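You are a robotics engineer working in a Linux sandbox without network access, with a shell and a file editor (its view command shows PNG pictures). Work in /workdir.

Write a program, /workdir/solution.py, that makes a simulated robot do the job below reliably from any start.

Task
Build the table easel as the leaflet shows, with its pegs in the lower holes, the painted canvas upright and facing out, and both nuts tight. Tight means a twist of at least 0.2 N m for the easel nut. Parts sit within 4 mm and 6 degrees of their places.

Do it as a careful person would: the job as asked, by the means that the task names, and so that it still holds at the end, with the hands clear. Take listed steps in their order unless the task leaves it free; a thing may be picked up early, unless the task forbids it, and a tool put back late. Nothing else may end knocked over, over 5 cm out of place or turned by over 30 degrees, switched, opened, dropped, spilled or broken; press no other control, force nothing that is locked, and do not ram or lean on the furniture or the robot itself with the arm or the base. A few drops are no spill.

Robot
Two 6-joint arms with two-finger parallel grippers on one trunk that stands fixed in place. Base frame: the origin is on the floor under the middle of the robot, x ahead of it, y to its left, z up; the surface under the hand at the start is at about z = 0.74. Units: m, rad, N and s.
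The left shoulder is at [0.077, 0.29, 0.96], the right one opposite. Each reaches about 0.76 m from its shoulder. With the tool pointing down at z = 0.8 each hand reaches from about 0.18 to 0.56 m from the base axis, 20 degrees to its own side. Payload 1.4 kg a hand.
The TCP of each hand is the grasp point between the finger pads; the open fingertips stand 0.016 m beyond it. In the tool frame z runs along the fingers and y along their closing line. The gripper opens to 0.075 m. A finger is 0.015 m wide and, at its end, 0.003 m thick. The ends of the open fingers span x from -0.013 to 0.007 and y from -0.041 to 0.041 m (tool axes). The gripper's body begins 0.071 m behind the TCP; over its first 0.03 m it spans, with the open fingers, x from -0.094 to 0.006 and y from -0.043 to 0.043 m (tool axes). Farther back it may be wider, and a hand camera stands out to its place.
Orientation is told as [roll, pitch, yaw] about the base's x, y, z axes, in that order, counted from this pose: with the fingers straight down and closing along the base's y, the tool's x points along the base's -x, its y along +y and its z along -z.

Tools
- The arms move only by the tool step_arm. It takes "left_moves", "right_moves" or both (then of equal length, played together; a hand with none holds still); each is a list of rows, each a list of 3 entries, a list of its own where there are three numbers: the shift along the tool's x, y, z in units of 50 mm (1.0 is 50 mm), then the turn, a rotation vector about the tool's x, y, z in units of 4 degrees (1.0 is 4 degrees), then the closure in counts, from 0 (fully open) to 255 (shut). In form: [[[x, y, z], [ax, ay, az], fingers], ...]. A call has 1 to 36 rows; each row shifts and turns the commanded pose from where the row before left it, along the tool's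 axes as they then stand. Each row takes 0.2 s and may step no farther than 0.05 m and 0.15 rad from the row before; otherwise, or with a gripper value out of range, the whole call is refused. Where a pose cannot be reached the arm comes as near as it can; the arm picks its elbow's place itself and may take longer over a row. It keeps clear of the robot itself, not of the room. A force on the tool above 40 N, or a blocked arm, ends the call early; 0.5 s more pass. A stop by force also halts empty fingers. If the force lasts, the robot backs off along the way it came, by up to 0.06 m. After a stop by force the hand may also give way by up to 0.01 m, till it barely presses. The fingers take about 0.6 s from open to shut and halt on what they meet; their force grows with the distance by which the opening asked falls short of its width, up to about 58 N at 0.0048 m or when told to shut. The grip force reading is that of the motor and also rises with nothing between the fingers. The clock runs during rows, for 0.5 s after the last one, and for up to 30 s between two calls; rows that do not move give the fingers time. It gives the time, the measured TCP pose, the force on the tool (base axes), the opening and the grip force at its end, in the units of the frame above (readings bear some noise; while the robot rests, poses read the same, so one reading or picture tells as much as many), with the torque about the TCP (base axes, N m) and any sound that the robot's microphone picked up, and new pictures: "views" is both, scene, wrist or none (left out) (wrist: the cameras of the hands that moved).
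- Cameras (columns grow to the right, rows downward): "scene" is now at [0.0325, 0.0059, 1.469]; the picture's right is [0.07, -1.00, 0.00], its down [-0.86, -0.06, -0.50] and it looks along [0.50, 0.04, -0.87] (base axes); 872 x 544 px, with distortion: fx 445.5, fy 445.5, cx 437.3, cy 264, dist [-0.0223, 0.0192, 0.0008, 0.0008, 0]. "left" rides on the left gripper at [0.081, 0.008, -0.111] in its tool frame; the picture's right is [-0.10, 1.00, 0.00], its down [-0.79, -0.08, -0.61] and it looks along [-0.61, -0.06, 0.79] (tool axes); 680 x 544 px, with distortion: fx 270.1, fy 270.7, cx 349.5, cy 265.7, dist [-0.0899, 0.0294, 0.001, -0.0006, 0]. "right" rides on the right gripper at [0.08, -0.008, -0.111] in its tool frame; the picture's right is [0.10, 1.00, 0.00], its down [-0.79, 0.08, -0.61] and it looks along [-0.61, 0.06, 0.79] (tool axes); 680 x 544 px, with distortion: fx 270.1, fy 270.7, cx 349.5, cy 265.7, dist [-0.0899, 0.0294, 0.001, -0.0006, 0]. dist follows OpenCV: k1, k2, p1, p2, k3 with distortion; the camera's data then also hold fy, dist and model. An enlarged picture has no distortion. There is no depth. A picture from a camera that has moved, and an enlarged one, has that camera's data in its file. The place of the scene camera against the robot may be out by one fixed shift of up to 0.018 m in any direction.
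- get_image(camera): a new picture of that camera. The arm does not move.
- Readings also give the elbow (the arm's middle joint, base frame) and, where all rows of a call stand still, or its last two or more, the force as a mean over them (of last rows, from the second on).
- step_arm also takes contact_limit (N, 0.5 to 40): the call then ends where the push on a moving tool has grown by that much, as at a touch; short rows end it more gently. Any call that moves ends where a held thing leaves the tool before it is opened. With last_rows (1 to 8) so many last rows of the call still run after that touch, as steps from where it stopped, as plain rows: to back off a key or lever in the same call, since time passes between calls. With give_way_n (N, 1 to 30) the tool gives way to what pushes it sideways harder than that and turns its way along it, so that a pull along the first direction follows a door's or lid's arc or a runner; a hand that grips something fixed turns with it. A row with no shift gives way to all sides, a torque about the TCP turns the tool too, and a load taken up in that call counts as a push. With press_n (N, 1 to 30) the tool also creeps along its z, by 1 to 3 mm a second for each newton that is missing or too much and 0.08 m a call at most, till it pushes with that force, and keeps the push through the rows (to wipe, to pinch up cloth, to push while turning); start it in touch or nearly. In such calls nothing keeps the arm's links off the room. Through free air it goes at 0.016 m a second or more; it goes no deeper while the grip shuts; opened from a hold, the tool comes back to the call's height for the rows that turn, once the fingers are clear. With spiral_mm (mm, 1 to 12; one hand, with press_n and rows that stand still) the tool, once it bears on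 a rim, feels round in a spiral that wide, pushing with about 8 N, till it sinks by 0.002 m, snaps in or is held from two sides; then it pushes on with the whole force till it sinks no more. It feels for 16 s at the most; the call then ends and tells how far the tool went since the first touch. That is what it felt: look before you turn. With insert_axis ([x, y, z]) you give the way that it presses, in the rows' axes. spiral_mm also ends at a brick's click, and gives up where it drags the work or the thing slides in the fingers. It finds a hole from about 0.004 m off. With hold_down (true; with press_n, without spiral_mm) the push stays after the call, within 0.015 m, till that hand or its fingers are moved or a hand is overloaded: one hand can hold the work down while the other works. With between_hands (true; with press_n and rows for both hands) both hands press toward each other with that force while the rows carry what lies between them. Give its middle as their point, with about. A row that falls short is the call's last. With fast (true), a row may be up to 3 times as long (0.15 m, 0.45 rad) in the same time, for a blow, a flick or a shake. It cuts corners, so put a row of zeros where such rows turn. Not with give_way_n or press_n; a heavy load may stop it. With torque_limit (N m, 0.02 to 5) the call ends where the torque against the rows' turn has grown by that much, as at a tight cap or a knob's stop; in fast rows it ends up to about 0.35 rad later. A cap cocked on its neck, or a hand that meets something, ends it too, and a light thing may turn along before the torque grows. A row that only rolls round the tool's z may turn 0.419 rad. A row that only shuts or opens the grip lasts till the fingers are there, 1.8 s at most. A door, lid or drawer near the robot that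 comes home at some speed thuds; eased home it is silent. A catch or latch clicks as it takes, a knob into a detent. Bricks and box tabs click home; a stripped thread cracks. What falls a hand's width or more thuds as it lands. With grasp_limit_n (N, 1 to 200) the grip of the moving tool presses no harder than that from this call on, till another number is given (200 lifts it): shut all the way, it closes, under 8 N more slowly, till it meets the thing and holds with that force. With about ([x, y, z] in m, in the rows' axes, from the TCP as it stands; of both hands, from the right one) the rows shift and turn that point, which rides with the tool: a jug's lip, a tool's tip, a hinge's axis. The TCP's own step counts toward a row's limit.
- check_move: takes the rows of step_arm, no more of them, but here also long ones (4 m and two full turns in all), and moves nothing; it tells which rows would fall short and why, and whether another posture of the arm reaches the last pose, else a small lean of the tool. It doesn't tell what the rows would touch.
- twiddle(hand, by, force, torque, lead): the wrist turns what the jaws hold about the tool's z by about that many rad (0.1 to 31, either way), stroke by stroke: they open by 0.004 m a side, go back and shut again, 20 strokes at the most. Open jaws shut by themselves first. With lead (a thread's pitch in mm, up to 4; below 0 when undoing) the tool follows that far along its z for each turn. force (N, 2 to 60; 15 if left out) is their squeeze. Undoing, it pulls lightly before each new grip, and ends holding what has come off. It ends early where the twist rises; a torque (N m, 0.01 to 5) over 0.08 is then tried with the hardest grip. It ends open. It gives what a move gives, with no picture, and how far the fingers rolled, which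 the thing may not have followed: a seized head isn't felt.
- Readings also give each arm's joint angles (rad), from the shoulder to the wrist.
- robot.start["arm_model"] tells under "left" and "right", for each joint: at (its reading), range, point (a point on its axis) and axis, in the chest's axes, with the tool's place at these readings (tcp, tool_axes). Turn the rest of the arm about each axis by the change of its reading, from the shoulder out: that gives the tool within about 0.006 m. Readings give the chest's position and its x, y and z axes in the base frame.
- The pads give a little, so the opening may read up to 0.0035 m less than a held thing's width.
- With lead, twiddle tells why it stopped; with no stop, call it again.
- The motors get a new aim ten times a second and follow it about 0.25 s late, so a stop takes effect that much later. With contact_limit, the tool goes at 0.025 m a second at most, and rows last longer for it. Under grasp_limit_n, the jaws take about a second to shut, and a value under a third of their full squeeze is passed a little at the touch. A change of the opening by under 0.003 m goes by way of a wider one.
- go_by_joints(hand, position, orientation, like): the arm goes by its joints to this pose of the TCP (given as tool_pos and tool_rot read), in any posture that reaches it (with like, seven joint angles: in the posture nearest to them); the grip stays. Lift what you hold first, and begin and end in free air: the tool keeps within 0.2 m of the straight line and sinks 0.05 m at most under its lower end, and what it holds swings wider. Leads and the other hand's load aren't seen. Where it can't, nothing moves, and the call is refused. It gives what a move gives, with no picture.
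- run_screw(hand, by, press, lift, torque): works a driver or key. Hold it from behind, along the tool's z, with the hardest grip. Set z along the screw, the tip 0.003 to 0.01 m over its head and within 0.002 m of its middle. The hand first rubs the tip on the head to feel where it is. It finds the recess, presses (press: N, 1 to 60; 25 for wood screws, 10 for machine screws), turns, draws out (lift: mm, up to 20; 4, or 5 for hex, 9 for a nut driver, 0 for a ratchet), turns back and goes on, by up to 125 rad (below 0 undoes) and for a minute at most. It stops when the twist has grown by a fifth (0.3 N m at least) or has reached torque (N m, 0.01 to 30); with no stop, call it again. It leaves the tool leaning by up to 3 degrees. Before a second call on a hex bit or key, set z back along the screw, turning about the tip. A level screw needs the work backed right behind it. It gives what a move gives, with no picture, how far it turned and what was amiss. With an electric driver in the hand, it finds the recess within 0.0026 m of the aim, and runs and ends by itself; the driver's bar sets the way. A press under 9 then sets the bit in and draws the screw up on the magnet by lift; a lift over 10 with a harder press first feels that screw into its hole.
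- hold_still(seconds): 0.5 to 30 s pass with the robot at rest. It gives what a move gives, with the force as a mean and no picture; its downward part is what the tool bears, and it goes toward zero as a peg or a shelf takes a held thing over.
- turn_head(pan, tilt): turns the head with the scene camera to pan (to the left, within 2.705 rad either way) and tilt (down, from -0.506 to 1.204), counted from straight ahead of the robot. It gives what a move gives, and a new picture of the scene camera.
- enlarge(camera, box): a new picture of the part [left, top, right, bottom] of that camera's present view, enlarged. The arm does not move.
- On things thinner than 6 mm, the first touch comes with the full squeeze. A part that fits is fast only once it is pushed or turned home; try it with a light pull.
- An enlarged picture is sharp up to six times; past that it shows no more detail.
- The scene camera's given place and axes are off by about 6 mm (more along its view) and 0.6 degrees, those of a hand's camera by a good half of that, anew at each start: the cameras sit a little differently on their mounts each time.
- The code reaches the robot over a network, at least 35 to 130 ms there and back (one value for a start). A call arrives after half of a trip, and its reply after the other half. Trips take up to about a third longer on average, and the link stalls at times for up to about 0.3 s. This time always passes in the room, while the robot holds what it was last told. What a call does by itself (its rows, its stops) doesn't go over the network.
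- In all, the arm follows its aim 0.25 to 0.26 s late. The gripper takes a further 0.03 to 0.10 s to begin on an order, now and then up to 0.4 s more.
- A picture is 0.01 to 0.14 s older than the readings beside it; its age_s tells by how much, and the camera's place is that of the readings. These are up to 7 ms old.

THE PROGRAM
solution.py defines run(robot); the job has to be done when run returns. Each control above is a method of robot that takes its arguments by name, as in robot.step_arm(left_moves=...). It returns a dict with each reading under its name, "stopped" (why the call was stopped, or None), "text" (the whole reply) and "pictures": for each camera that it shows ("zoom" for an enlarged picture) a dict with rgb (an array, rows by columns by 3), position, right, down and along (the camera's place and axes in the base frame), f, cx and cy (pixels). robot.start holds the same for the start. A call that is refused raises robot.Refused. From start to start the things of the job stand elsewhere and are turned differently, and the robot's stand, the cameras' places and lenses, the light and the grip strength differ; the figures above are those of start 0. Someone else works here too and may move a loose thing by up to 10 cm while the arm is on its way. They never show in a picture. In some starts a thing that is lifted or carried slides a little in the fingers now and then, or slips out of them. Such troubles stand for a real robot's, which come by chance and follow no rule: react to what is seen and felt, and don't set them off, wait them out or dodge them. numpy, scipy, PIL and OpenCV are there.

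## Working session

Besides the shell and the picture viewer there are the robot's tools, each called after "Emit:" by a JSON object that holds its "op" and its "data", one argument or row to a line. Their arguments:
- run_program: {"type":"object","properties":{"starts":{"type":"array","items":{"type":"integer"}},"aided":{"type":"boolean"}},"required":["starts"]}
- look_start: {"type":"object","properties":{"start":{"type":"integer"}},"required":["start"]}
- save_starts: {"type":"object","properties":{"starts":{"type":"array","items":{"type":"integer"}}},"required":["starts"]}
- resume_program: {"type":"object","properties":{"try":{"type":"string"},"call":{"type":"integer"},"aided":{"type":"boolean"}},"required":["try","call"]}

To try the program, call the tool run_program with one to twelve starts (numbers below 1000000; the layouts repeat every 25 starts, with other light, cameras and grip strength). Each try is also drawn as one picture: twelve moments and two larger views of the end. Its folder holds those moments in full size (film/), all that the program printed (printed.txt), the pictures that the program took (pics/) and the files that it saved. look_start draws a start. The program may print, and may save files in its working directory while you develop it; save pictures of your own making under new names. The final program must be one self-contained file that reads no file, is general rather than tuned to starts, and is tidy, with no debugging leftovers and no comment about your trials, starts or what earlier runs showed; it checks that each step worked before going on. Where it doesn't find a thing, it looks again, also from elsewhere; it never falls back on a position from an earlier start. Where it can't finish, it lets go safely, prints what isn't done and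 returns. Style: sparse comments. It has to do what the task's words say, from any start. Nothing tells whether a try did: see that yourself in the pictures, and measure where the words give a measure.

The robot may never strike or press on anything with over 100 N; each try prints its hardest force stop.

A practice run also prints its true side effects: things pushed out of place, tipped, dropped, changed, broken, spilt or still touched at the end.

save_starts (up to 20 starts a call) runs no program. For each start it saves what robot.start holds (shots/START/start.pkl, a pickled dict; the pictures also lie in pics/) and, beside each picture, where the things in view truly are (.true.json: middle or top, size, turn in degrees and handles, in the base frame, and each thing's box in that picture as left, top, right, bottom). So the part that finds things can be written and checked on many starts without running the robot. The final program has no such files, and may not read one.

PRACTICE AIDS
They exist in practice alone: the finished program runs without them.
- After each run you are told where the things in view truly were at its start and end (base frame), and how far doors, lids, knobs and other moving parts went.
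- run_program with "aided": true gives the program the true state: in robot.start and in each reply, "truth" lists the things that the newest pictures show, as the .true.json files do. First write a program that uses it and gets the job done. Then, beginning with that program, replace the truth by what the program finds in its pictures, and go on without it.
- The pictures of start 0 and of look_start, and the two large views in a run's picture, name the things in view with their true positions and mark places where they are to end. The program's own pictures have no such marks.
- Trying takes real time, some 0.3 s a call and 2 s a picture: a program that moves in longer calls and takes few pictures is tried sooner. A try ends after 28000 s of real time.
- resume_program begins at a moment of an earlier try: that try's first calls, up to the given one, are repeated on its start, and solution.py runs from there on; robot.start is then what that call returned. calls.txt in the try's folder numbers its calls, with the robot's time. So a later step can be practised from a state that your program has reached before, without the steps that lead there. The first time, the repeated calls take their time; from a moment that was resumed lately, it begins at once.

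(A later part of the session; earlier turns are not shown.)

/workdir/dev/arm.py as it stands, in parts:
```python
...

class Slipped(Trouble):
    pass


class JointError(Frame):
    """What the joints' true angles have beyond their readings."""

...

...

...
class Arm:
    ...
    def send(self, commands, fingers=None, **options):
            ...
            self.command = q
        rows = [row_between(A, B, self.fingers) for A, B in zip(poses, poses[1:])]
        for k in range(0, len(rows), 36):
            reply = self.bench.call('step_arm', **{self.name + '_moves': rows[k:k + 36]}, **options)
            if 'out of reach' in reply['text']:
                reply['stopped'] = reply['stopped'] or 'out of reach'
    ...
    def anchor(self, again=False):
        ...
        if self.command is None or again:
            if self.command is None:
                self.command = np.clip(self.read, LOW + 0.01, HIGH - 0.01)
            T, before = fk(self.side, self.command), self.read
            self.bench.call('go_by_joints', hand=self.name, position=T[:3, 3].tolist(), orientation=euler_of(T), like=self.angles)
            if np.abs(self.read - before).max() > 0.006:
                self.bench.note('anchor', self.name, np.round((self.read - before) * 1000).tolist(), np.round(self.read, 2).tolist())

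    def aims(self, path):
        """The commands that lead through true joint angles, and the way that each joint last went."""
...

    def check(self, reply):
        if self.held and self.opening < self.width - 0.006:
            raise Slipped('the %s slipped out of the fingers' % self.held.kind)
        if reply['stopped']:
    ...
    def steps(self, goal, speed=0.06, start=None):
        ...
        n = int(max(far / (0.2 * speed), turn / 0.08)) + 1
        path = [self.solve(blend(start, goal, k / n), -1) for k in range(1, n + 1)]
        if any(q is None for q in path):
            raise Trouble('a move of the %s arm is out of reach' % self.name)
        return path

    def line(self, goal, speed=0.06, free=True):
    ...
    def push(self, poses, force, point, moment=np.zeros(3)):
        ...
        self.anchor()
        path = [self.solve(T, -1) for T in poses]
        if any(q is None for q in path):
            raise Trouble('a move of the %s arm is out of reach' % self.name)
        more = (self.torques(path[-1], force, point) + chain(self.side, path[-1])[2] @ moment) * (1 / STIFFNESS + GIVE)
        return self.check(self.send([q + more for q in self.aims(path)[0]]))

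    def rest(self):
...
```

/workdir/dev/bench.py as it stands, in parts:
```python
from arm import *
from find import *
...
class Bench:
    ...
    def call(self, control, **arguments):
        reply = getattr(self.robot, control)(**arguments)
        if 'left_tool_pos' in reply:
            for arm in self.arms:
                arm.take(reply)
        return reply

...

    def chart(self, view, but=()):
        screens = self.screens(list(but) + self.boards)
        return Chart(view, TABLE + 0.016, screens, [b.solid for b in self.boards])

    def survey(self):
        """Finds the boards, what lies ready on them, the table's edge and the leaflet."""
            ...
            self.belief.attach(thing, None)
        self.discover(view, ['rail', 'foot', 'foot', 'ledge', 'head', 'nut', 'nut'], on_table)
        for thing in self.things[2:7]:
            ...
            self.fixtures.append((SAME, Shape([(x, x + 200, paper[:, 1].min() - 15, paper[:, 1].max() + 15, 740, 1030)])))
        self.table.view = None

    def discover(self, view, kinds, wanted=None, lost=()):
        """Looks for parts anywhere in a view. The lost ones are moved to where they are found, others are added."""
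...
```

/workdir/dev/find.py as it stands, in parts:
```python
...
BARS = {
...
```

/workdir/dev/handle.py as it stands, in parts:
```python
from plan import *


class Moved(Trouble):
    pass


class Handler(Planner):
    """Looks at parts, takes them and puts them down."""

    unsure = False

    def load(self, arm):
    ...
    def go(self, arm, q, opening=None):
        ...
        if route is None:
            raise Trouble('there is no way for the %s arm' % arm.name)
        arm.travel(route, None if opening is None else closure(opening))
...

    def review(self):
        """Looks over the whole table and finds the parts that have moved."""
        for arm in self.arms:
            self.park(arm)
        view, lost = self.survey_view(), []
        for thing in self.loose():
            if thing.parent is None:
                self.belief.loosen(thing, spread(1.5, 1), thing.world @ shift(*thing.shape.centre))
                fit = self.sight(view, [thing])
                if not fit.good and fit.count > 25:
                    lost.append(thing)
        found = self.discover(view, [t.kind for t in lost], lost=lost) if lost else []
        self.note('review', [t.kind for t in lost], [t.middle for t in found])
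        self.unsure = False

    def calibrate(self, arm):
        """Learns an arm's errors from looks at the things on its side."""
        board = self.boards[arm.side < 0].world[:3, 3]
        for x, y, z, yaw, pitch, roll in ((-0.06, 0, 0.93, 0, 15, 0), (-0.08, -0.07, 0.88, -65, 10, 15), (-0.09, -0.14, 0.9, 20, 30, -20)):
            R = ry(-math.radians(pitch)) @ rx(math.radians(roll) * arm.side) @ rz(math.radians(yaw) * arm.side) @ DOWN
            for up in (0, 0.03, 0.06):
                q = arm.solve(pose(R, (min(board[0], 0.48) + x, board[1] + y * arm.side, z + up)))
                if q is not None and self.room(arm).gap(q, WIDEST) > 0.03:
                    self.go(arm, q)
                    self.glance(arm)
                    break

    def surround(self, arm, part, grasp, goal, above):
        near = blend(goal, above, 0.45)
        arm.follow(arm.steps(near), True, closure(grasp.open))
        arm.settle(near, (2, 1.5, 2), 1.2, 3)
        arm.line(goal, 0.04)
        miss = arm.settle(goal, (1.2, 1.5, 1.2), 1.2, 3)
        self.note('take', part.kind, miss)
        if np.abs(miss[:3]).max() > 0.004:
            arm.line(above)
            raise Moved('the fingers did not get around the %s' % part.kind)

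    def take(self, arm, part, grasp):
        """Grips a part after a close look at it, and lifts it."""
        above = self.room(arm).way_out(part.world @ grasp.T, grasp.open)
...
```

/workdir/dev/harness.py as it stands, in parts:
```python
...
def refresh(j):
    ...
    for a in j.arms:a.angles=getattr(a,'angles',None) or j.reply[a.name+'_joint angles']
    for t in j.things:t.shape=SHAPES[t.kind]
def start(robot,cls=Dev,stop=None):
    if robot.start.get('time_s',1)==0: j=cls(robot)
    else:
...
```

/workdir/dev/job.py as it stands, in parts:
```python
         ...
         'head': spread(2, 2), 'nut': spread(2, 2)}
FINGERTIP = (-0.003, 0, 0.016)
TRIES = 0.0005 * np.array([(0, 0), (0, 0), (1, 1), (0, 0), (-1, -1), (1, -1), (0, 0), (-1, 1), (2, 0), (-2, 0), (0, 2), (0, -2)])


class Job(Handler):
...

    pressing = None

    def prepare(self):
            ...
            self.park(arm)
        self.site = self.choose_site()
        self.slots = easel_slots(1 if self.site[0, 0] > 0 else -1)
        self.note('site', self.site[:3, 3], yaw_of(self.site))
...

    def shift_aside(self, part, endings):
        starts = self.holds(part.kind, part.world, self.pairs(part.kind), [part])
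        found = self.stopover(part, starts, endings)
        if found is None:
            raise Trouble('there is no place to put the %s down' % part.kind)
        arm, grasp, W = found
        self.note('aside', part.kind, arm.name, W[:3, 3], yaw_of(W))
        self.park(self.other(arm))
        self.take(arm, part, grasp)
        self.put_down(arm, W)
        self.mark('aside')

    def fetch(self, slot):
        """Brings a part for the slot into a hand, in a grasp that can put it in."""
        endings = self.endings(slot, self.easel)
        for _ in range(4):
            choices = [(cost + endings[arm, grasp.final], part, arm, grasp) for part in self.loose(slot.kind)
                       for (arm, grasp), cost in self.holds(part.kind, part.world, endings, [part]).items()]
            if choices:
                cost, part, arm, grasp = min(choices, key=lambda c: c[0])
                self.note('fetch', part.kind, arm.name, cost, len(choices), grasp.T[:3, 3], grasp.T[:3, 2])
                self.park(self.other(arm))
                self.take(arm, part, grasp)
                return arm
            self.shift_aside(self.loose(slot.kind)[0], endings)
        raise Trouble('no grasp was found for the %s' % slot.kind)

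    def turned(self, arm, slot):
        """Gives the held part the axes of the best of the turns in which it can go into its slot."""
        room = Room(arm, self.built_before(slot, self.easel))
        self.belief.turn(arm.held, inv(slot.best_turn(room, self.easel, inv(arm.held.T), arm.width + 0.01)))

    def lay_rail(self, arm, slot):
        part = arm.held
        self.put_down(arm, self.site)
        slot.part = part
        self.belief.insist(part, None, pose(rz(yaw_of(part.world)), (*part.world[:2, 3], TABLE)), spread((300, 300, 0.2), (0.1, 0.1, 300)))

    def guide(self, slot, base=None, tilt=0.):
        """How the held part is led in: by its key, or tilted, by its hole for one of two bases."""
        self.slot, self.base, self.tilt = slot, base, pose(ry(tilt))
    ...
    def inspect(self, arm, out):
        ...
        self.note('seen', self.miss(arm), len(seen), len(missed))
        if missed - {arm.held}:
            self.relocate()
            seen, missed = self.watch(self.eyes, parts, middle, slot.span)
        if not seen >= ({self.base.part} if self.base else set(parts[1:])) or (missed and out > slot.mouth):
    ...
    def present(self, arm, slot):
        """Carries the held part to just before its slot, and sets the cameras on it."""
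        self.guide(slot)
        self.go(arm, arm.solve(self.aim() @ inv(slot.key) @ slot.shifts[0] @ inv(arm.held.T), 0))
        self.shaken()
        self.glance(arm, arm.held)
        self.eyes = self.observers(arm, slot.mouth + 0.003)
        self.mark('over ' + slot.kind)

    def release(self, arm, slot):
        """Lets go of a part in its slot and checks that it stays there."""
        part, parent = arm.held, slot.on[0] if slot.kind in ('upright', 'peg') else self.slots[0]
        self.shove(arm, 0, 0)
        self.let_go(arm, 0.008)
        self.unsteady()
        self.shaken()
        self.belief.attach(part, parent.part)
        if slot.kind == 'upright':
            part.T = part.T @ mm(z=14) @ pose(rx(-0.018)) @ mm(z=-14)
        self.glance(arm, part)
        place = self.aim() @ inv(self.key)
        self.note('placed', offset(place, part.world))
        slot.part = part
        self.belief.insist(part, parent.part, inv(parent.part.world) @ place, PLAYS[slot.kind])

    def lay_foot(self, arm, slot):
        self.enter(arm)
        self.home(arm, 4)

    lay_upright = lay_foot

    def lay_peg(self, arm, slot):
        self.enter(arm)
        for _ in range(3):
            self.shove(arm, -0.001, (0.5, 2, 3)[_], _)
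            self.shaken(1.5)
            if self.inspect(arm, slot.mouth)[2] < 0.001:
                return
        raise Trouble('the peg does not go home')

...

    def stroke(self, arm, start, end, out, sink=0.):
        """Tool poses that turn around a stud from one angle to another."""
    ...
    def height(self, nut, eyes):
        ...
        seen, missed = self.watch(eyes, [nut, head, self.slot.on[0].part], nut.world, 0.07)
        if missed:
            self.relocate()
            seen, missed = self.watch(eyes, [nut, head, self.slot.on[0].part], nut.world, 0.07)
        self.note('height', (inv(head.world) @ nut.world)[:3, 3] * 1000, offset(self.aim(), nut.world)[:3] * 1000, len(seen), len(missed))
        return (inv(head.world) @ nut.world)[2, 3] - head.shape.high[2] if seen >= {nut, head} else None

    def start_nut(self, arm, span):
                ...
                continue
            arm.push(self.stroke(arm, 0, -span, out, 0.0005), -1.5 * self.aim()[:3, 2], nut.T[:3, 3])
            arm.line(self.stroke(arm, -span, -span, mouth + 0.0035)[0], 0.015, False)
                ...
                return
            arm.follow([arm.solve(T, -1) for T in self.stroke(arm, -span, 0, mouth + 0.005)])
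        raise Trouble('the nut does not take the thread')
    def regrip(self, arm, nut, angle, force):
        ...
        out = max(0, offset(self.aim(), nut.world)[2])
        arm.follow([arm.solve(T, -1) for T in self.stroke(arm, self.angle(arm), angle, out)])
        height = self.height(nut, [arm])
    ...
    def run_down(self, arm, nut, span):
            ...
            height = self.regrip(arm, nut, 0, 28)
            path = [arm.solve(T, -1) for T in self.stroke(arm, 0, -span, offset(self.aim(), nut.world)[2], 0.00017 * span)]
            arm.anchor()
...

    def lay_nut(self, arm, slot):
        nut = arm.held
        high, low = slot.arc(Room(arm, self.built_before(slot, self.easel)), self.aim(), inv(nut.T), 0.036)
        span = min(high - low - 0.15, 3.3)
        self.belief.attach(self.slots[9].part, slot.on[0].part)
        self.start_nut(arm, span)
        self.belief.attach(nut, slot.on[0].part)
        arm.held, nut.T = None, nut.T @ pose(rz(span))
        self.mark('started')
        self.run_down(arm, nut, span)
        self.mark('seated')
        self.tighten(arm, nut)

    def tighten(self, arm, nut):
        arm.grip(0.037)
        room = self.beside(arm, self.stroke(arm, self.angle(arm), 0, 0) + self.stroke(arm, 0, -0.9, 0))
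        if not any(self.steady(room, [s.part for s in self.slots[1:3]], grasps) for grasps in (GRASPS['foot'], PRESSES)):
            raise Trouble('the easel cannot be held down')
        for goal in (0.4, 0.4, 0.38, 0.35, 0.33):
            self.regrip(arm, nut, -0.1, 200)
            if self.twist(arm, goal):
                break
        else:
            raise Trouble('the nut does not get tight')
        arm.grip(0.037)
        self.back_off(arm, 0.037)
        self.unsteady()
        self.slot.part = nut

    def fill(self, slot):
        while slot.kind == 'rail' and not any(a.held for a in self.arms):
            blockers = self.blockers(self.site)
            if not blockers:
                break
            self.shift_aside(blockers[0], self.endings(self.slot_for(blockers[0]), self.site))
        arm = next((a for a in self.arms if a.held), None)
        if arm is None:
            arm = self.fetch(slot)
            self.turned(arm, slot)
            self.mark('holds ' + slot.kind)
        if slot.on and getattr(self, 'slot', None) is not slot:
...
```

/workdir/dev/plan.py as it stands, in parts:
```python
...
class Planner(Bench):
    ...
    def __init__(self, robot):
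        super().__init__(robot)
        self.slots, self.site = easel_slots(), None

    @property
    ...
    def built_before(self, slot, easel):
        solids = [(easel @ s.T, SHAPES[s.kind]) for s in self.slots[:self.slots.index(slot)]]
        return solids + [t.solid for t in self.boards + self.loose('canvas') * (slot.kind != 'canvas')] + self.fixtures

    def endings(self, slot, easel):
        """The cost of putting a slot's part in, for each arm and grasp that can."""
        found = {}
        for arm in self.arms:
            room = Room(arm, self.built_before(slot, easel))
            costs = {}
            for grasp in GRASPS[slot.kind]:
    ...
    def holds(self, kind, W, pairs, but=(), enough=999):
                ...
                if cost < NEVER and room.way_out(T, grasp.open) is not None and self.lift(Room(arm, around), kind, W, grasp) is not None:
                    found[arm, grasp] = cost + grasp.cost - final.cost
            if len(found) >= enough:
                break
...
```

View /workdir/pics/s.png

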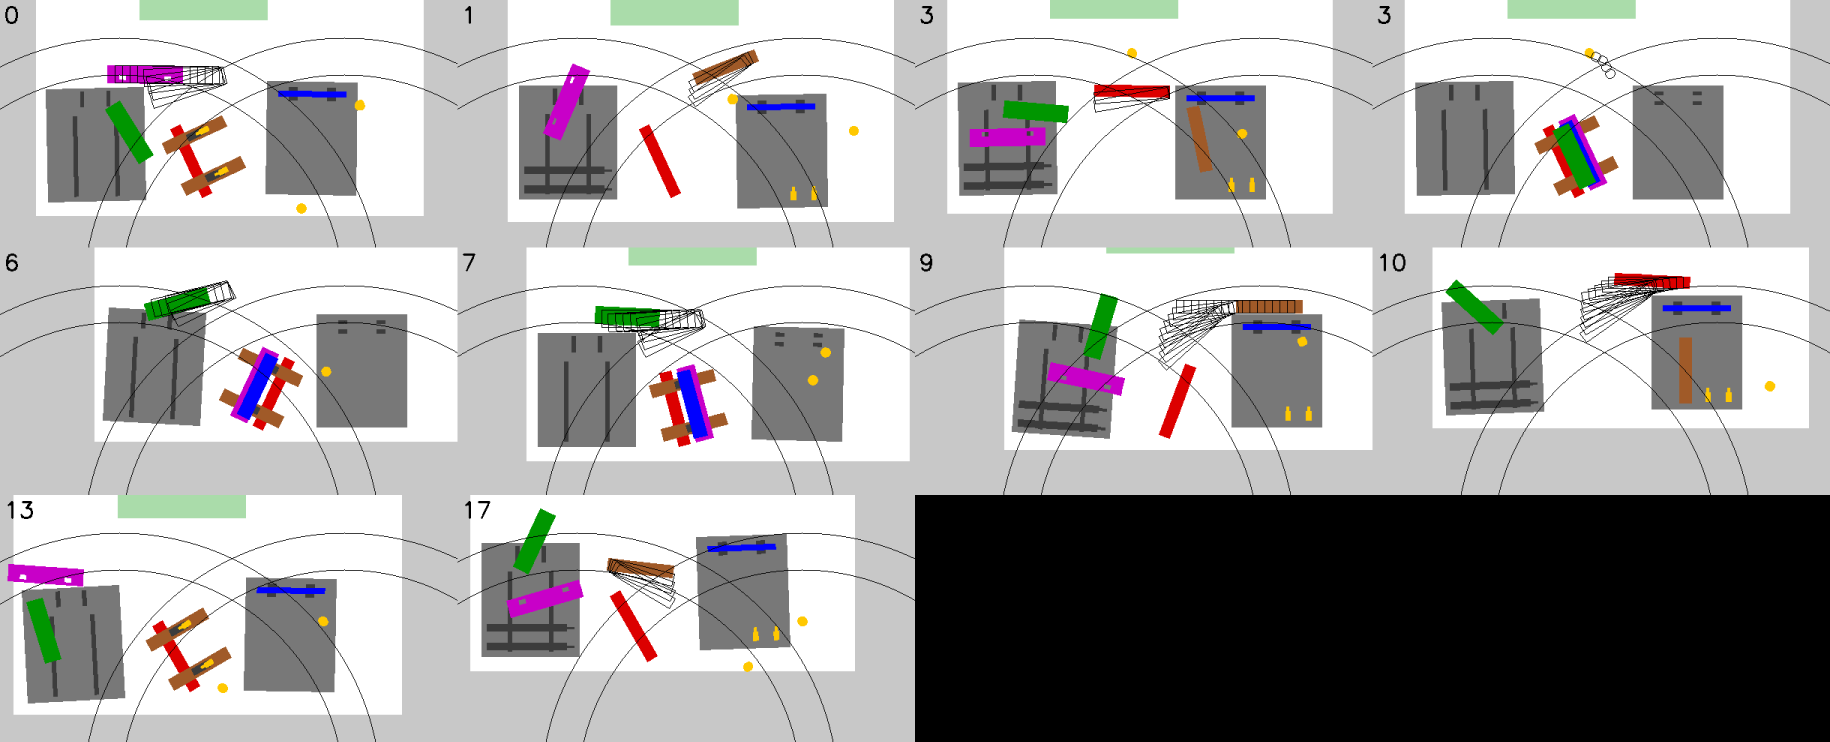

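```bash
cd /workdir/dev; export OMP_NUM_THREADS=1 OPENBLAS_NUM_THREADS=1; cp -r /workdir/dev /workdir/dev_bak4; python - <<'E'
from sub import sub
def cut(f,a,b,new):
    s=open(f).read();i=s.index(a);j=s.index(b,i) if b else len(s);open(f,'w').write(s[:i]+new+s[j:])
# ---- arm
sub('arm.py',"""class Slipped(Trouble):
    pass


""","",
"raise Slipped(","raise Trouble(",
"""            if self.command is None:
                self.command = np.clip(self.read, LOW + 0.01, HIGH - 0.01)
            T, before = fk(self.side, self.command), self.read
            self.bench.call('go_by_joints', hand=self.name, position=T[:3, 3].tolist(), orientation=euler_of(T), like=self.angles)
            if np.abs(self.read - before).max() > 0.006:
                self.bench.note('anchor', self.name, np.round((self.read - before) * 1000).tolist(), np.round(self.read, 2).tolist())
""","""            if self.command is None:
                self.command = np.clip(self.read, LOW + 0.01, HIGH - 0.01)
            T = fk(self.side, self.command)
            try:
                self.bench.call('go_by_joints', hand=self.name, position=T[:3, 3].tolist(), orientation=euler_of(T), like=self.angles)
            except self.bench.robot.Refused as refusal:
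                self.bench.note('anchor refused', refusal)
""",
"""        more = (self.torques(path[-1], force, point) + chain(self.side, path[-1])[2] @ moment) * (1 / STIFFNESS + GIVE)
        return self.check(self.send([q + more for q in self.aims(path)[0]]))
""","""        more = [(self.torques(q, force, point) + chain(self.side, q)[2] @ moment) * (1 / STIFFNESS + GIVE) for q in path]
        return self.check(self.send(np.add(self.aims(path)[0], more)))
""",
"""        path = [self.solve(blend(start, goal, k / n), -1) for k in range(1, n + 1)]
        if any(q is None for q in path):
            raise Trouble('a move of the %s arm is out of reach' % self.name)
        return path
""","""        return self.path([blend(start, goal, k / n) for k in range(1, n + 1)])

    def path(self, poses):
        path = [self.solve(T, -1) for T in poses]
        if any(q is None for q in path):
            raise Trouble('a move of the %s arm is out of reach' % self.name)
        return path
""",
"""        path = [self.solve(T, -1) for T in poses]
        if any(q is None for q in path):
            raise Trouble('a move of the %s arm is out of reach' % self.name)
        more =""","""        path = self.path(poses)
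        more =""",
"""        if self.held and self.opening < self.width - 0.006:
""","""        if self.held and not self.holding():
""",
"""    def check(self, reply):""","""    def holding(self):
        return self.opening > self.width - 0.006

    def check(self, reply):""")
# ---- bench
cut('bench.py',"    def discover(self",None,'''    def missing(self):
        return list((collections.Counter(KIT) - collections.Counter(t.kind for t in self.things)).elements())

    def forget(self, thing):
        if thing.kind == 'canvas':
            self.belief.attach(thing, None)
            self.belief.loosen(thing, spread((8, 4, 1), (2, 1, 3)))
        elif thing in self.things:
            self.things.remove(thing)

    def discover(self, view, wanted=None):
        """Looks for the missing parts anywhere in a view."""
        chart = Chart(view, TABLE + 0.016, self.screens(self.boards), [b.solid for b in self.boards])
        found = []
        for kind, fit in find_parts(chart, self.missing(), self.screens(self.boards), [t.solid for t in self.things[2:]], wanted):
            M, ray = adjoint(shift(*SHAPES[kind].centre)), unit(fit.W[:3, 3] - view.eye) @ fit.W[:3, :3]
            cov = spread(2, (5, 2, 2) if kind in BARS else 8)
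            cov[:3, :3] += np.outer(ray, ray) * 0.004 ** 2
            found.append(self.add(kind, fit.W, M @ cov @ M.T))
            self.sight(view, found[-1:])
        for thing in found:
            self.ground(thing)
        self.note('found', [(t.kind, t.middle) for t in found], 'missing', self.missing())
''')
sub('bench.py',"self.discover(view, ['rail', 'foot', 'foot', 'ledge', 'head', 'nut', 'nut'], on_table)","self.discover(view, on_table)",
"""    def chart(self, view, but=()):
        screens = self.screens(list(but) + self.boards)
        return Chart(view, TABLE + 0.016, screens, [b.solid for b in self.boards])

""","",
"from arm import *","import collections\nfrom arm import *",
"TRUNK = ","KIT = ['rail', 'foot', 'foot', 'upright', 'upright', 'peg', 'peg', 'ledge', 'canvas', 'head', 'nut', 'nut']\nTRUNK = ",
"""        reply = getattr(self.robot, control)(**arguments)
""","""        try:
            reply = getattr(self.robot, control)(**arguments)
        except self.robot.Refused as refusal:
            raise Refusal(refusal)
""",
"""        self.table.view = None
""","""        self.table.view, self.on_table = None, on_table
""")
sub('arm.py',"except self.bench.robot.Refused as refusal:","except Refusal as refusal:",
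"""class JointError(Frame):""","""class Refusal(Trouble):
    pass


class JointError(Frame):""",
"""        rows = [row_between(A, B, self.fingers) for A, B in zip(poses, poses[1:])]
""","""        rows = [row_between(A, B, self.fingers) for A, B in zip(poses, poses[1:])]
        last, self.command = self.command, None
""",
"""            reply = self.bench.call('step_arm', **{self.name + '_moves': rows[k:k + 36]}, **options)
""","""            self.command = last
            try:
                reply = self.bench.call('step_arm', **{self.name + '_moves': rows[k:k + 36]}, **options)
            except Refusal:
                self.command = None
                raise
""")
sub('arm.py',"""        last, self.command = self.command, None
""","","""            self.command = last
""","")
# ---- plan
sub('plan.py',"inside = depth(self.clear | cover(part.world, part.shape.points))","inside = depth(self.clear | (depth(~cover(part.world, part.shape.points)) < 0.012))",
"""            for k in np.argsort(costs)[:4]:
                if costs[k] < NEVER:
""","""            for k in np.argsort(costs)[:5]:
                start = fingertip(arm, apply(part.world, spot) + 0.006 * EZ, slants[k])
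                if costs[k] < NEVER and Room(arm, self.solids()).way_out(start, 0) is not None:
""",
"""                    ahead = math""","""                    more += 8 * max(0, (apply(W, part.shape.centre) - at) @ step)
                    ahead = math""",
"""        return solids + [t.solid for t in self.boards + self.loose('canvas') * (slot.kind != 'canvas')] + self.fixtures

    def endings(self, slot, easel):
        \"\"\"The cost of putting a slot's part in, for each arm and grasp that can.\"\"\"
        found = {}
        for arm in self.arms:
            room = Room(arm, self.built_before(slot, easel))
""","""        return solids + [t.solid for t in self.boards + self.loose('canvas') * (slot.kind != 'canvas')] + self.fixtures

    def endings(self, slot, easel, beside=()):
        \"\"\"The cost of putting a slot's part in, for each arm and grasp that can.\"\"\"
        found = {}
        for arm in self.arms:
            room = Room(arm, self.built_before(slot, easel) + [t.solid for t in beside])
""",
"""                    found[arm, grasp] = cost + grasp.cost - final.cost
""","""                    found[arm, grasp] = cost + grasp.cost - final.cost + self.failures[arm, final]
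""",
"""        self.slots, self.site = easel_slots(), None
""","""        self.slots, self.site, self.failures = easel_slots(), None, collections.Counter()
""")
# ---- handle
sub('handle.py',"""class Moved(Trouble):
    pass


""","FINGERTIP = (-0.003, 0, 0.016)\n\n\n","from plan import *\n\n\n","from plan import *\n\n")
cut('handle.py',"    def review(self)","    def calibrate",'''    def review(self):
        """Looks over the whole table and finds the parts that have moved."""
        for arm in self.arms:
            self.park(arm)
        view = self.survey_view()
        if self.slots[0].part and not self.slots[1].part and not self.sight(view, [self.slots[0].part]).good:
            self.slots[0].part = None
        for thing in self.loose():
            if thing.parent is None:
                self.belief.loosen(thing, spread(1.5, 1), thing.world @ shift(*thing.shape.centre))
                fit = self.sight(view, [thing])
                if not fit.good and fit.count > 25:
                    self.forget(thing)
        if self.missing():
            self.discover(view, self.on_table)
        self.unsure = False

    def in_sight(self, view, points, bodies):
        u, z = view.project(points)
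        seen = view.inside(u, 20) & (z > 0.02)
        for T, shape in self.solids(self.boards) + [(SAME, Balls(balls)) for balls in bodies]:
            seen[seen] = ~shape.hides(apply(inv(T), points[seen]), apply(inv(T), view.eye), 0.006)
        return seen

    def hunt(self, looks, kind=None):
        """Looks for missing parts through the hands' cameras, first where the head cannot see."""
        grid = np.stack(np.meshgrid(np.arange(self.edge, 0.81, 0.025), np.arange(-0.64, 0.62, 0.025), [TABLE + 0.01]), -1).reshape(-1, 3)
        grid = grid[self.on_table[self.table.cells(grid)]]
        overview = Outlook(self.lens(None), self.head, grid[0], 1)
        worth = np.where(self.in_sight(overview, grid, [a.balls() for a in self.arms]), 0.04, 1.)
        for _ in range(looks):
            if not [k for k in self.missing() if kind in (None, k)]:
                break
            options = []
            for arm in self.arms:
                room = Room(arm, self.solids())
                for reach, bearing, z, yaw, pitch, roll in self.chance.uniform((0.2, -1, 0.86, -0.8, -1.2, -1.9), (0.68, 0.7, 1.1, 0.8, 0, 1.9), (400, 6)):
                    R = rz(bearing * arm.side)
                    q = arm.solve(pose(R @ rz(yaw) @ ry(pitch) @ rz(roll) @ DOWN, R @ (reach, 0, z) + (0.06, 0.3 * arm.side, 0)), 0.1)
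                    if q is not None and room.gap(q, WIDEST) > 0.03:
                        view = Outlook(self.lens(arm), Frame(arm.pose(q) @ arm.camera.T), grid[0], 1)
                        ray = view.eye - grid
                        seen = self.in_sight(view, grid, [arm.balls(q, WIDEST)]) & (ray[:, 2] > 2.2 * (ray * ray).sum(1))
                        options.append((worth @ seen, arm, q, seen))
            _, arm, q, seen = max(options, key=lambda o: o[0])
            self.park(self.other(arm))
            self.go(arm, q, WIDEST)
            self.glance(arm)
            self.discover(self.shoot(arm), self.on_table)
            worth[seen] *= 0.1

''')
cut('handle.py',"    def surround(self",None,'''    def close_look(self, arm, part, at):
        """Makes sure of a part from just above it."""
        self.belief.loosen(part, spread(1, 0.7), part.world @ shift(*part.shape.centre))
        fit = self.glance(arm, part).get(part)
        closer = self.look(arm, [[part]], at, min(0.16, 4 * part.shape.radius))[0]
        if not (fit and fit.good) and not (closer.good and closer.quality > 0.85):
            self.forget(part)
            self.unsure = True
        if self.unsure:
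            raise Trouble('a part is not where it was')

    def surround(self, arm, part, grasp, goal, above):
        near = blend(goal, above, 0.45)
        arm.follow(arm.steps(near), True, closure(grasp.open))
        arm.settle(near, (2, 1.5, 2), 1.2, 3)
        arm.line(goal, 0.04)
        miss = arm.settle(goal, (1.2, 1.5, 1.2), 1.2, 3)
        self.note('take', part.kind, miss)
        if np.abs(miss[:3]).max() > 0.004:
            arm.line(above)
            raise Trouble('the fingers did not get around the %s' % part.kind)

    def seize(self, arm, part, grasp):
        """Grips a part after a close look at it."""
        self.tried = arm, grasp.final
        above = self.room(arm).way_out(part.world @ grasp.T, grasp.open)
        if above is None:
            raise Trouble('the %s is not to be reached' % part.kind)
        self.go(arm, arm.solve(above), grasp.open + 0.008)
        self.close_look(arm, part, (part.world @ grasp.T)[:3, 3])
        room, goal = self.room(arm), part.world @ grasp.T
        rise = next((z for z in np.arange(0, 0.004, 0.0005) if room.cost(shift(z=z) @ goal, grasp.open) < NEVER), None)
        above = None if rise is None else room.way_out(shift(z=rise) @ goal, grasp.open)
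        if above is None:
            raise Trouble('the %s lies otherwise than it seemed' % part.kind)
        self.surround(arm, part, grasp, shift(z=rise) @ goal, above)
        arm.grip(0, 9 if grasp.skew else 45)
        self.note('width', arm.opening, grasp.width)
        if not -0.005 < arm.opening - grasp.width < 0.003 + 0.025 * grasp.skew:
            arm.grip(grasp.open)
            arm.line(above)
            self.unsure = True
            raise Trouble('the fingers missed the %s' % part.kind)
        arm.held, arm.width = part, grasp.width - 0.001
        self.belief.attach(part, arm.tool)

    def take(self, arm, part, grasp):
        self.park(self.other(arm))
        self.seize(arm, part, grasp)
        up = self.lift(self.room(arm), part.kind, part.world, grasp)
        arm.line(shift(z=0.03) @ arm.T if up is None else up @ inv(part.world @ grasp.T) @ arm.T, 0.04)
        if grasp.skew:
            arm.grip(0, 45)
            self.note('width', arm.opening, grasp.width)
            part.T = inv(grasp.final.T) @ grasp.T @ part.T
        self.held_flat(arm, grasp)
        self.feel(arm)

    def held_flat(self, arm, grasp):
        """Takes in that the pads have drawn the part in between them."""
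        M, loose = adjoint(grasp.final.T), 1 + 8 * grasp.skew
        self.belief.loosen(arm.held, spread((0.7 * loose, 3, 0.7 * loose), (4, 1.5 * loose, 4)), arm.T)
        self.belief.insist(arm.held, arm.tool, inv(grasp.final.T), M @ spread((300, 0.4 * loose, 300), (0.8 * loose, 300, 0.8 * loose)) @ M.T)

    def feel(self, arm):
        """Finds how the held part lies in the fingers now."""
        part, before = arm.held, arm.held.T
        for size in (0.5, 3, 7):
            self.belief.loosen(part, spread((size, 0.05 * size, size), (0.2 * size, 2 * size, 0.2 * size)), arm.T)
            if self.look(arm, [[part]], arm.T[:3, 3], min(0.2, 4 * part.shape.radius) * (1 + size / 8))[0].good:
                return self.note('feel', size, offset(SAME, part.T @ inv(before)))
        raise Trouble('the %s is not to be seen in the hand' % part.kind)

    def let_go(self, arm, spare=0.012):
        part = arm.held
        self.belief.attach(part, None)
        self.belief.loosen(part, spread(1, 1), arm.T)
        arm.held, opening = None, arm.width + 0.002 + spare
        arm.grip(opening)
        self.back_off(arm, opening)

    def back_off(self, arm, opening):
        room = self.room(arm)
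        away = room.way_out(arm.T, opening)
        if away is None:
            away = room.way_out(arm.T, opening, far=0.03)
        arm.line(arm.T @ shift(z=-0.03) if away is None else away)

    @staticmethod
    def present_grasp(arm):
        grasp = Grasp((0, 0, 0), EY, -EZ, 0, arm.width * 1000)
        grasp.T = inv(arm.held.T)
        return grasp

    def put_down(self, arm, W):
        """Lays the held part at W, where it rests on the table or a board."""
        part = arm.held
        above = self.lift(self.room(arm), part.kind, W, self.present_grasp(arm))
        if above is None:
            raise Trouble('the %s cannot be put there' % part.kind)
        self.go(arm, arm.solve(above))
        self.feel(arm)
        self.glance(arm, part)
        near = shift(z=0.008) @ W @ inv(part.T)
        arm.line(near)
        arm.settle(near, 2, 0.8, 3, part.T)
        arm.line(shift(z=-0.0015) @ W @ inv(part.T), 0.03, False)
        self.note('down', offset(W, part.world))
        self.let_go(arm)
        self.glance(arm, part)
        self.ground(part)

    def drag(self, part):
        """Draws a part that cannot be gripped where it lies to a better place, under a fingertip."""
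        found = self.drag_way(part)
        if found is None:
            raise Trouble('the %s is out of reach' % part.kind)
        arm, poses, way = found
        self.note('drag', part.kind, arm.name, len(poses), poses[0][:3, 2], poses[0][:3, 3], poses[-1][:3, 3])
        self.park(self.other(arm))
        self.go(arm, arm.solve(Room(arm, self.solids()).way_out(shift(z=0.006) @ poses[0], 0)), 0.03)
        self.close_look(arm, part, poses[0][:3, 3])
        change = shift(*(part.world @ inv(way[0]) @ poses[0] - poses[0])[:3, 3])
        poses = [change @ blend(A, B, t) for A, B in zip(poses, poses[1:]) for t in (0, 1 / 3, 2 / 3)] + [change @ poses[-1]] * 3
        arm.follow(arm.steps(shift(z=0.006) @ poses[0]), True, closure(0))
        arm.settle(shift(z=0.004) @ poses[0], 1.5, 1.5, 2)
        arm.push(poses[:1] * 2, -2 * EZ, FINGERTIP)
        arm.push(poses[:1] * 2 + poses, -4.5 * EZ, FINGERTIP)
        self.note('dragged', (arm.T - poses[-1])[:3, 3] * 1000, arm.force)
        at = shift(*arm.T[:3, 3])
        self.belief.put(part, None, shift(*(arm.T - poses[-1])[:3, 3] * (1, 1, 0)) @ change @ way[-1], spread(1, 3))
        self.belief.loosen(part, spread((6, 6, 2), (1, 1, 10)), at)
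        arm.push([arm.T] * 2, 0 * EZ, FINGERTIP)
        arm.line(shift(z=0.007) @ arm.T, free=False)
        self.back_off(arm, 0)
        arm.grip(0.05)
        fit = self.glance(arm, part).get(part)
        if fit and fit.good:
            self.note('lies', offset(change @ way[-1], part.world))
            self.ground(part)
        else:
            self.forget(part)
        self.review()
''')
sub('handle.py',"    unsure = False\n","    unsure, tried, chance = False, None, np.random.default_rng(0)\n")
# ---- job
sub('job.py',"FINGERTIP = (-0.003, 0, 0.016)\n","",
"""        self.site = self.choose_site()
""","""        self.hunt(3)
        self.site = self.choose_site()
""",
"    pressing = None\n","    pressing = slot = threaded = None\n")
cut('job.py',"    def shift_aside(self","    def turned(self",'''    def shift_aside(self, part, endings):
        starts = self.holds(part.kind, part.world, self.pairs(part.kind), [part])
        found = starts and self.stopover(part, starts, endings)
        if found:
            arm, grasp, W = found
            self.note('aside', part.kind, arm.name, W[:3, 3], yaw_of(W))
            self.take(arm, part, grasp)
            self.put_down(arm, W)
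        else:
            self.drag(part)
        self.mark('aside')

    def lay_aside(self, arm):
        part = arm.held
        endings = self.endings(self.slot_for(part), self.easel)
        found = self.stopover(part, {(arm, self.present_grasp(arm)): 0}, endings)
        if found is None:
            raise Trouble('there is no place to put the %s down' % part.kind)
        self.put_down(arm, found[2])

    def fetch(self, slot):
        """Brings a part for the slot into a hand, in a grasp that can put it in."""
        for _ in range(5):
            if not self.loose(slot.kind):
                self.review()
                self.hunt(8, slot.kind)
            parts = self.loose(slot.kind)
            if not parts:
                raise Trouble('the %s is not to be found' % slot.kind)
            endings = self.endings(slot, self.easel, [t for t in self.loose() if t not in parts]) or self.endings(slot, self.easel)
            choices = [(cost + endings[arm, grasp.final], part, arm, grasp) for part in parts
                       for (arm, grasp), cost in self.holds(part.kind, part.world, endings, [part]).items()]
            if choices:
                cost, part, arm, grasp = min(choices, key=lambda c: c[0])
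                self.note('fetch', part.kind, arm.name, cost, len(choices), grasp.T[:3, 3], grasp.T[:3, 2])
                self.take(arm, part, grasp)
                return arm
            self.shift_aside(max(parts, key=lambda p: len(self.holds(p.kind, p.world, self.pairs(p.kind), [p], 5))), endings)
        raise Trouble('no grasp was found for the %s' % slot.kind)

''')
sub('job.py',"""        if missed - {arm.held}:
            self.relocate()
            seen""","""        if missed:
            if arm.held in missed:
                self.feel(arm)
            if missed - {arm.held}:
                self.relocate()
            seen""",
"""        self.shaken()
        self.glance(arm, arm.held)
        self.eyes""","""        self.shaken()
        self.feel(arm)
        self.glance(arm, arm.held)
        self.eyes""",
"""        self.guide(slot)
        self.go(arm, arm.solve(self.aim() @ inv(slot.key) @ slot.shifts[0] @ inv(arm.held.T), 0))
""","""        self.guide(slot)
        self.go(arm, arm.path([self.aim() @ inv(slot.key) @ slot.shifts[0] @ inv(arm.held.T)])[0])
""",
"""            arm.follow([arm.solve(T, -1) for T in self.stroke(arm, -span, 0, mouth + 0.005)])""","""            arm.follow(arm.path(self.stroke(-span, 0, mouth + 0.005)))""",
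"""        arm.follow([arm.solve(T, -1) for T in self.stroke(arm, self.angle(arm), angle, out)])""","""        arm.follow(arm.path(self.stroke(self.angle(arm), angle, out)))""",
"""path = [arm.solve(T, -1) for T in self.stroke(arm, 0, -span, offset(self.aim(), nut.world)[2], 0.00017 * span)]""","""path = arm.path(self.stroke(0, -span, offset(self.aim(), nut.world)[2], 0.00017 * span))""")
s=open('job.py').read().replace("self.stroke(arm, ","self.stroke(").replace("def stroke(self, arm, ","def stroke(self, ");open('job.py','w').write(s)
cut('job.py',"    def release(self","    def lay_foot(self",'''    def release(self, arm, slot):
        """Lets go of a part in its slot and checks that it sits there; if not, grips it again to push it home."""
        part, parent = arm.held, slot.on[0] if slot.kind in ('upright', 'peg') else self.slots[0]
        for last in (False, False, True):
            grasp = self.present_grasp(arm)
            self.shove(arm, 0, 0)
            self.let_go(arm, 0.008)
            self.shaken()
            self.belief.attach(part, parent.part)
            if slot.kind == 'upright':
                part.T = part.T @ mm(z=14) @ pose(rx(-0.018)) @ mm(z=-14)
            fit = self.glance(arm, part).get(part)
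            if not (fit and fit.good):
                self.belief.loosen(part, spread(3, 3), part.world @ shift(*part.shape.centre))
                if not self.watch([arm, None], [part] + [s.part for s in slot.on], part.world, 1.3 * slot.span)[0] >= {part}:
                    self.belief.attach(part, None)
                    self.unsure = True
                    raise Trouble('the %s has not stayed in its place' % part.kind)
            place = self.aim() @ inv(self.key)
            miss = offset(place, part.world)
            self.note('placed', miss)
            if last or (np.abs(miss[:3]).max() < 0.0024 and np.abs(miss[3:] * (1, part.kind != 'peg', 1)).max() < 0.08):
                break
            self.seize(arm, part, grasp)
            self.lay_canvas(arm, slot) if slot.kind == 'canvas' else self.home(arm, 5)
        self.unsteady()
        slot.part = part
        self.belief.insist(part, parent.part, inv(parent.part.world) @ place, PLAYS[slot.kind])

''')
cut('job.py',"    def lay_nut(self",None,'''    def lay_nut(self, arm, slot):
        nut = arm.held
        high, low = slot.arc(Room(arm, self.built_before(slot, self.easel)), self.aim(), inv(nut.T), 0.036)
        span = min(high - low - 0.15, 3.3)
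        self.belief.attach(self.slots[9].part, slot.on[0].part)
        self.start_nut(arm, span)
        self.belief.attach(nut, slot.on[0].part)
        arm.held, nut.T, self.threaded = None, nut.T @ pose(rz(span)), (arm, nut, span)
        self.mark('started')

    def tighten(self, arm, nut):
        arm.grip(0.037)
        room = self.beside(arm, self.stroke(self.angle(arm), 0, 0) + self.stroke(0, -0.8, 0))
        if not any(self.steady(room, [s.part for s in self.slots[1:3]], grasps) for grasps in (GRASPS['foot'], PRESSES)):
            raise Trouble('the easel cannot be held down')
        for goal in (0.4, 0.4, 0.38, 0.35, 0.33):
            self.regrip(arm, nut, -0.1, 200)
            if self.twist(arm, goal):
                arm.grip(0.037)
                self.back_off(arm, 0.037)
                return self.unsteady()
        raise Trouble('the nut does not get tight')

    def screw(self, slot):
        """Runs down and tightens the nut that has taken its thread."""
        arm, nut, span = self.threaded
        self.guide(slot)
        if gap(arm.T, nut.world)[0] > 0.025:
            T = self.stroke(0, 0, offset(self.aim(), nut.world)[2])[0]
            self.go(arm, arm.path([self.aim() @ shift(z=0.03) @ inv(self.aim()) @ T])[0], 0.037)
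            self.height(nut, [arm, None])
            arm.line(self.stroke(0, 0, offset(self.aim(), nut.world)[2])[0])
        self.run_down(arm, nut, span)
        self.mark('seated')
        self.tighten(arm, nut)
        slot.part, self.threaded = nut, None

    def carrier(self):
        return next((a for a in self.arms if a.held), None)

    def fill(self, slot):
        if self.carrier() and self.carrier().held.kind != slot.kind:
            self.lay_aside(self.carrier())
        if not (self.carrier() or self.threaded):
            if self.unsure:
                return self.review()
            blockers = [t for t in self.blockers(self.easel) if slot.kind == 'rail' or t.kind != slot.kind]
            if blockers and slot.kind in ('rail', 'foot'):
                return self.shift_aside(blockers[0], self.endings(self.slot_for(blockers[0]), self.easel))
            self.turned(self.fetch(slot), slot)
            self.mark('holds ' + slot.kind)
        arm = self.carrier()
        if arm:
            if slot.on and self.slot is not slot:
                self.present(arm, slot)
            getattr(self, 'lay_' + slot.kind)(arm, slot)
        if self.threaded:
            self.screw(slot)
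        elif slot.on:
            self.release(arm, slot)
        self.slot = self.tried = None
        self.mark('done ' + slot.kind)

    def withdraw(self, arm):
        """Draws the held part back out along its way in."""
        out = self.slot.shifts[0][:3, 3] @ self.slot.key[:3, 2]
        if self.miss(arm)[2] < out - 0.003 and np.abs(self.miss(arm)[:2]).max() < 0.03:
            self.shove(arm, out, -0.5)

    def recover(self, again):
        """Frees both hands after a trouble. A part that has given trouble again is put down for a new grasp."""
        if self.tried:
            self.failures[self.tried] += 0.7
        for arm in self.arms:
            arm.grip(0, 45) if arm.held else arm.anchor()
            if arm.held and not arm.holding():
                self.note('dropped', arm.held.kind, arm.T[:3, 3])
                self.forget(arm.held)
                arm.held, self.unsure = None, True
        arm, slot = self.carrier(), self.slot
        if arm and slot:
            self.withdraw(arm)
        self.slot = None
        self.unsteady()
        for idle in self.arms:
            if idle is not arm and self.room(idle).gap(idle.q, idle.opening) < 0.006:
                idle.grip(idle.opening + 0.012)
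                self.back_off(idle, idle.opening)
        if self.slots[0].part:
            self.park(self.other(arm) if arm else self.arms[1])
            self.shaken(3)
            self.relocate()
        if arm and again:
            self.lay_aside(arm)

    def build(self):
        if self.site is None:
            self.prepare()
        troubles, mend = collections.Counter(), False
        while slot := next((s for s in self.slots if s.part is None), None):
            try:
                if mend:
                    mend = False
                    self.recover(troubles[slot] % 2 == 0)
                    self.mark('recovered')
                self.fill(slot)
            except Trouble as trouble:
                self.note('TROUBLE', trouble)
                self.mark('trouble')
                troubles[slot] += 1
                mend = True
                if troubles[slot] > 6:
                    raise
        for arm in self.arms:
            self.park(arm)
        self.mark('finished')
''')
sub('harness.py',"    for t in j.things:t.shape=SHAPES[t.kind]\n","    for t in j.things:t.shape=SHAPES[t.kind]\n    j.failures=collections.Counter();j.tried=None\n")
E
python -c "import harness"; python -m pyflakes *.py 2>/dev/null | grep -v 'may be undefined\|import \*' | head; python /tmp/g4.py "[(0,'ledge'),(6,'head'),(7,'head'),(13,'ledge')]"; grep -n "Moved\|Slipped" *.py
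```

```text
0 ledge 2.1s ('left', 9, array([ 0.5  ,  0.017, -0.866]), array([0.655, 0.317, 0.768]), array([0.587, 0.211, 0.768]))
6 head 0.8s ('left', 6, array([ 0.496,  0.066, -0.866]), array([0.682, 0.22 , 0.779]), array([0.667, 0.146, 0.779]))
7 head 1.7s ('left', 10, array([ 0.493,  0.083, -0.866]), array([0.676, 0.242, 0.773]), array([0.589, 0.122, 0.773]))
13 ledge 1.9s None
```

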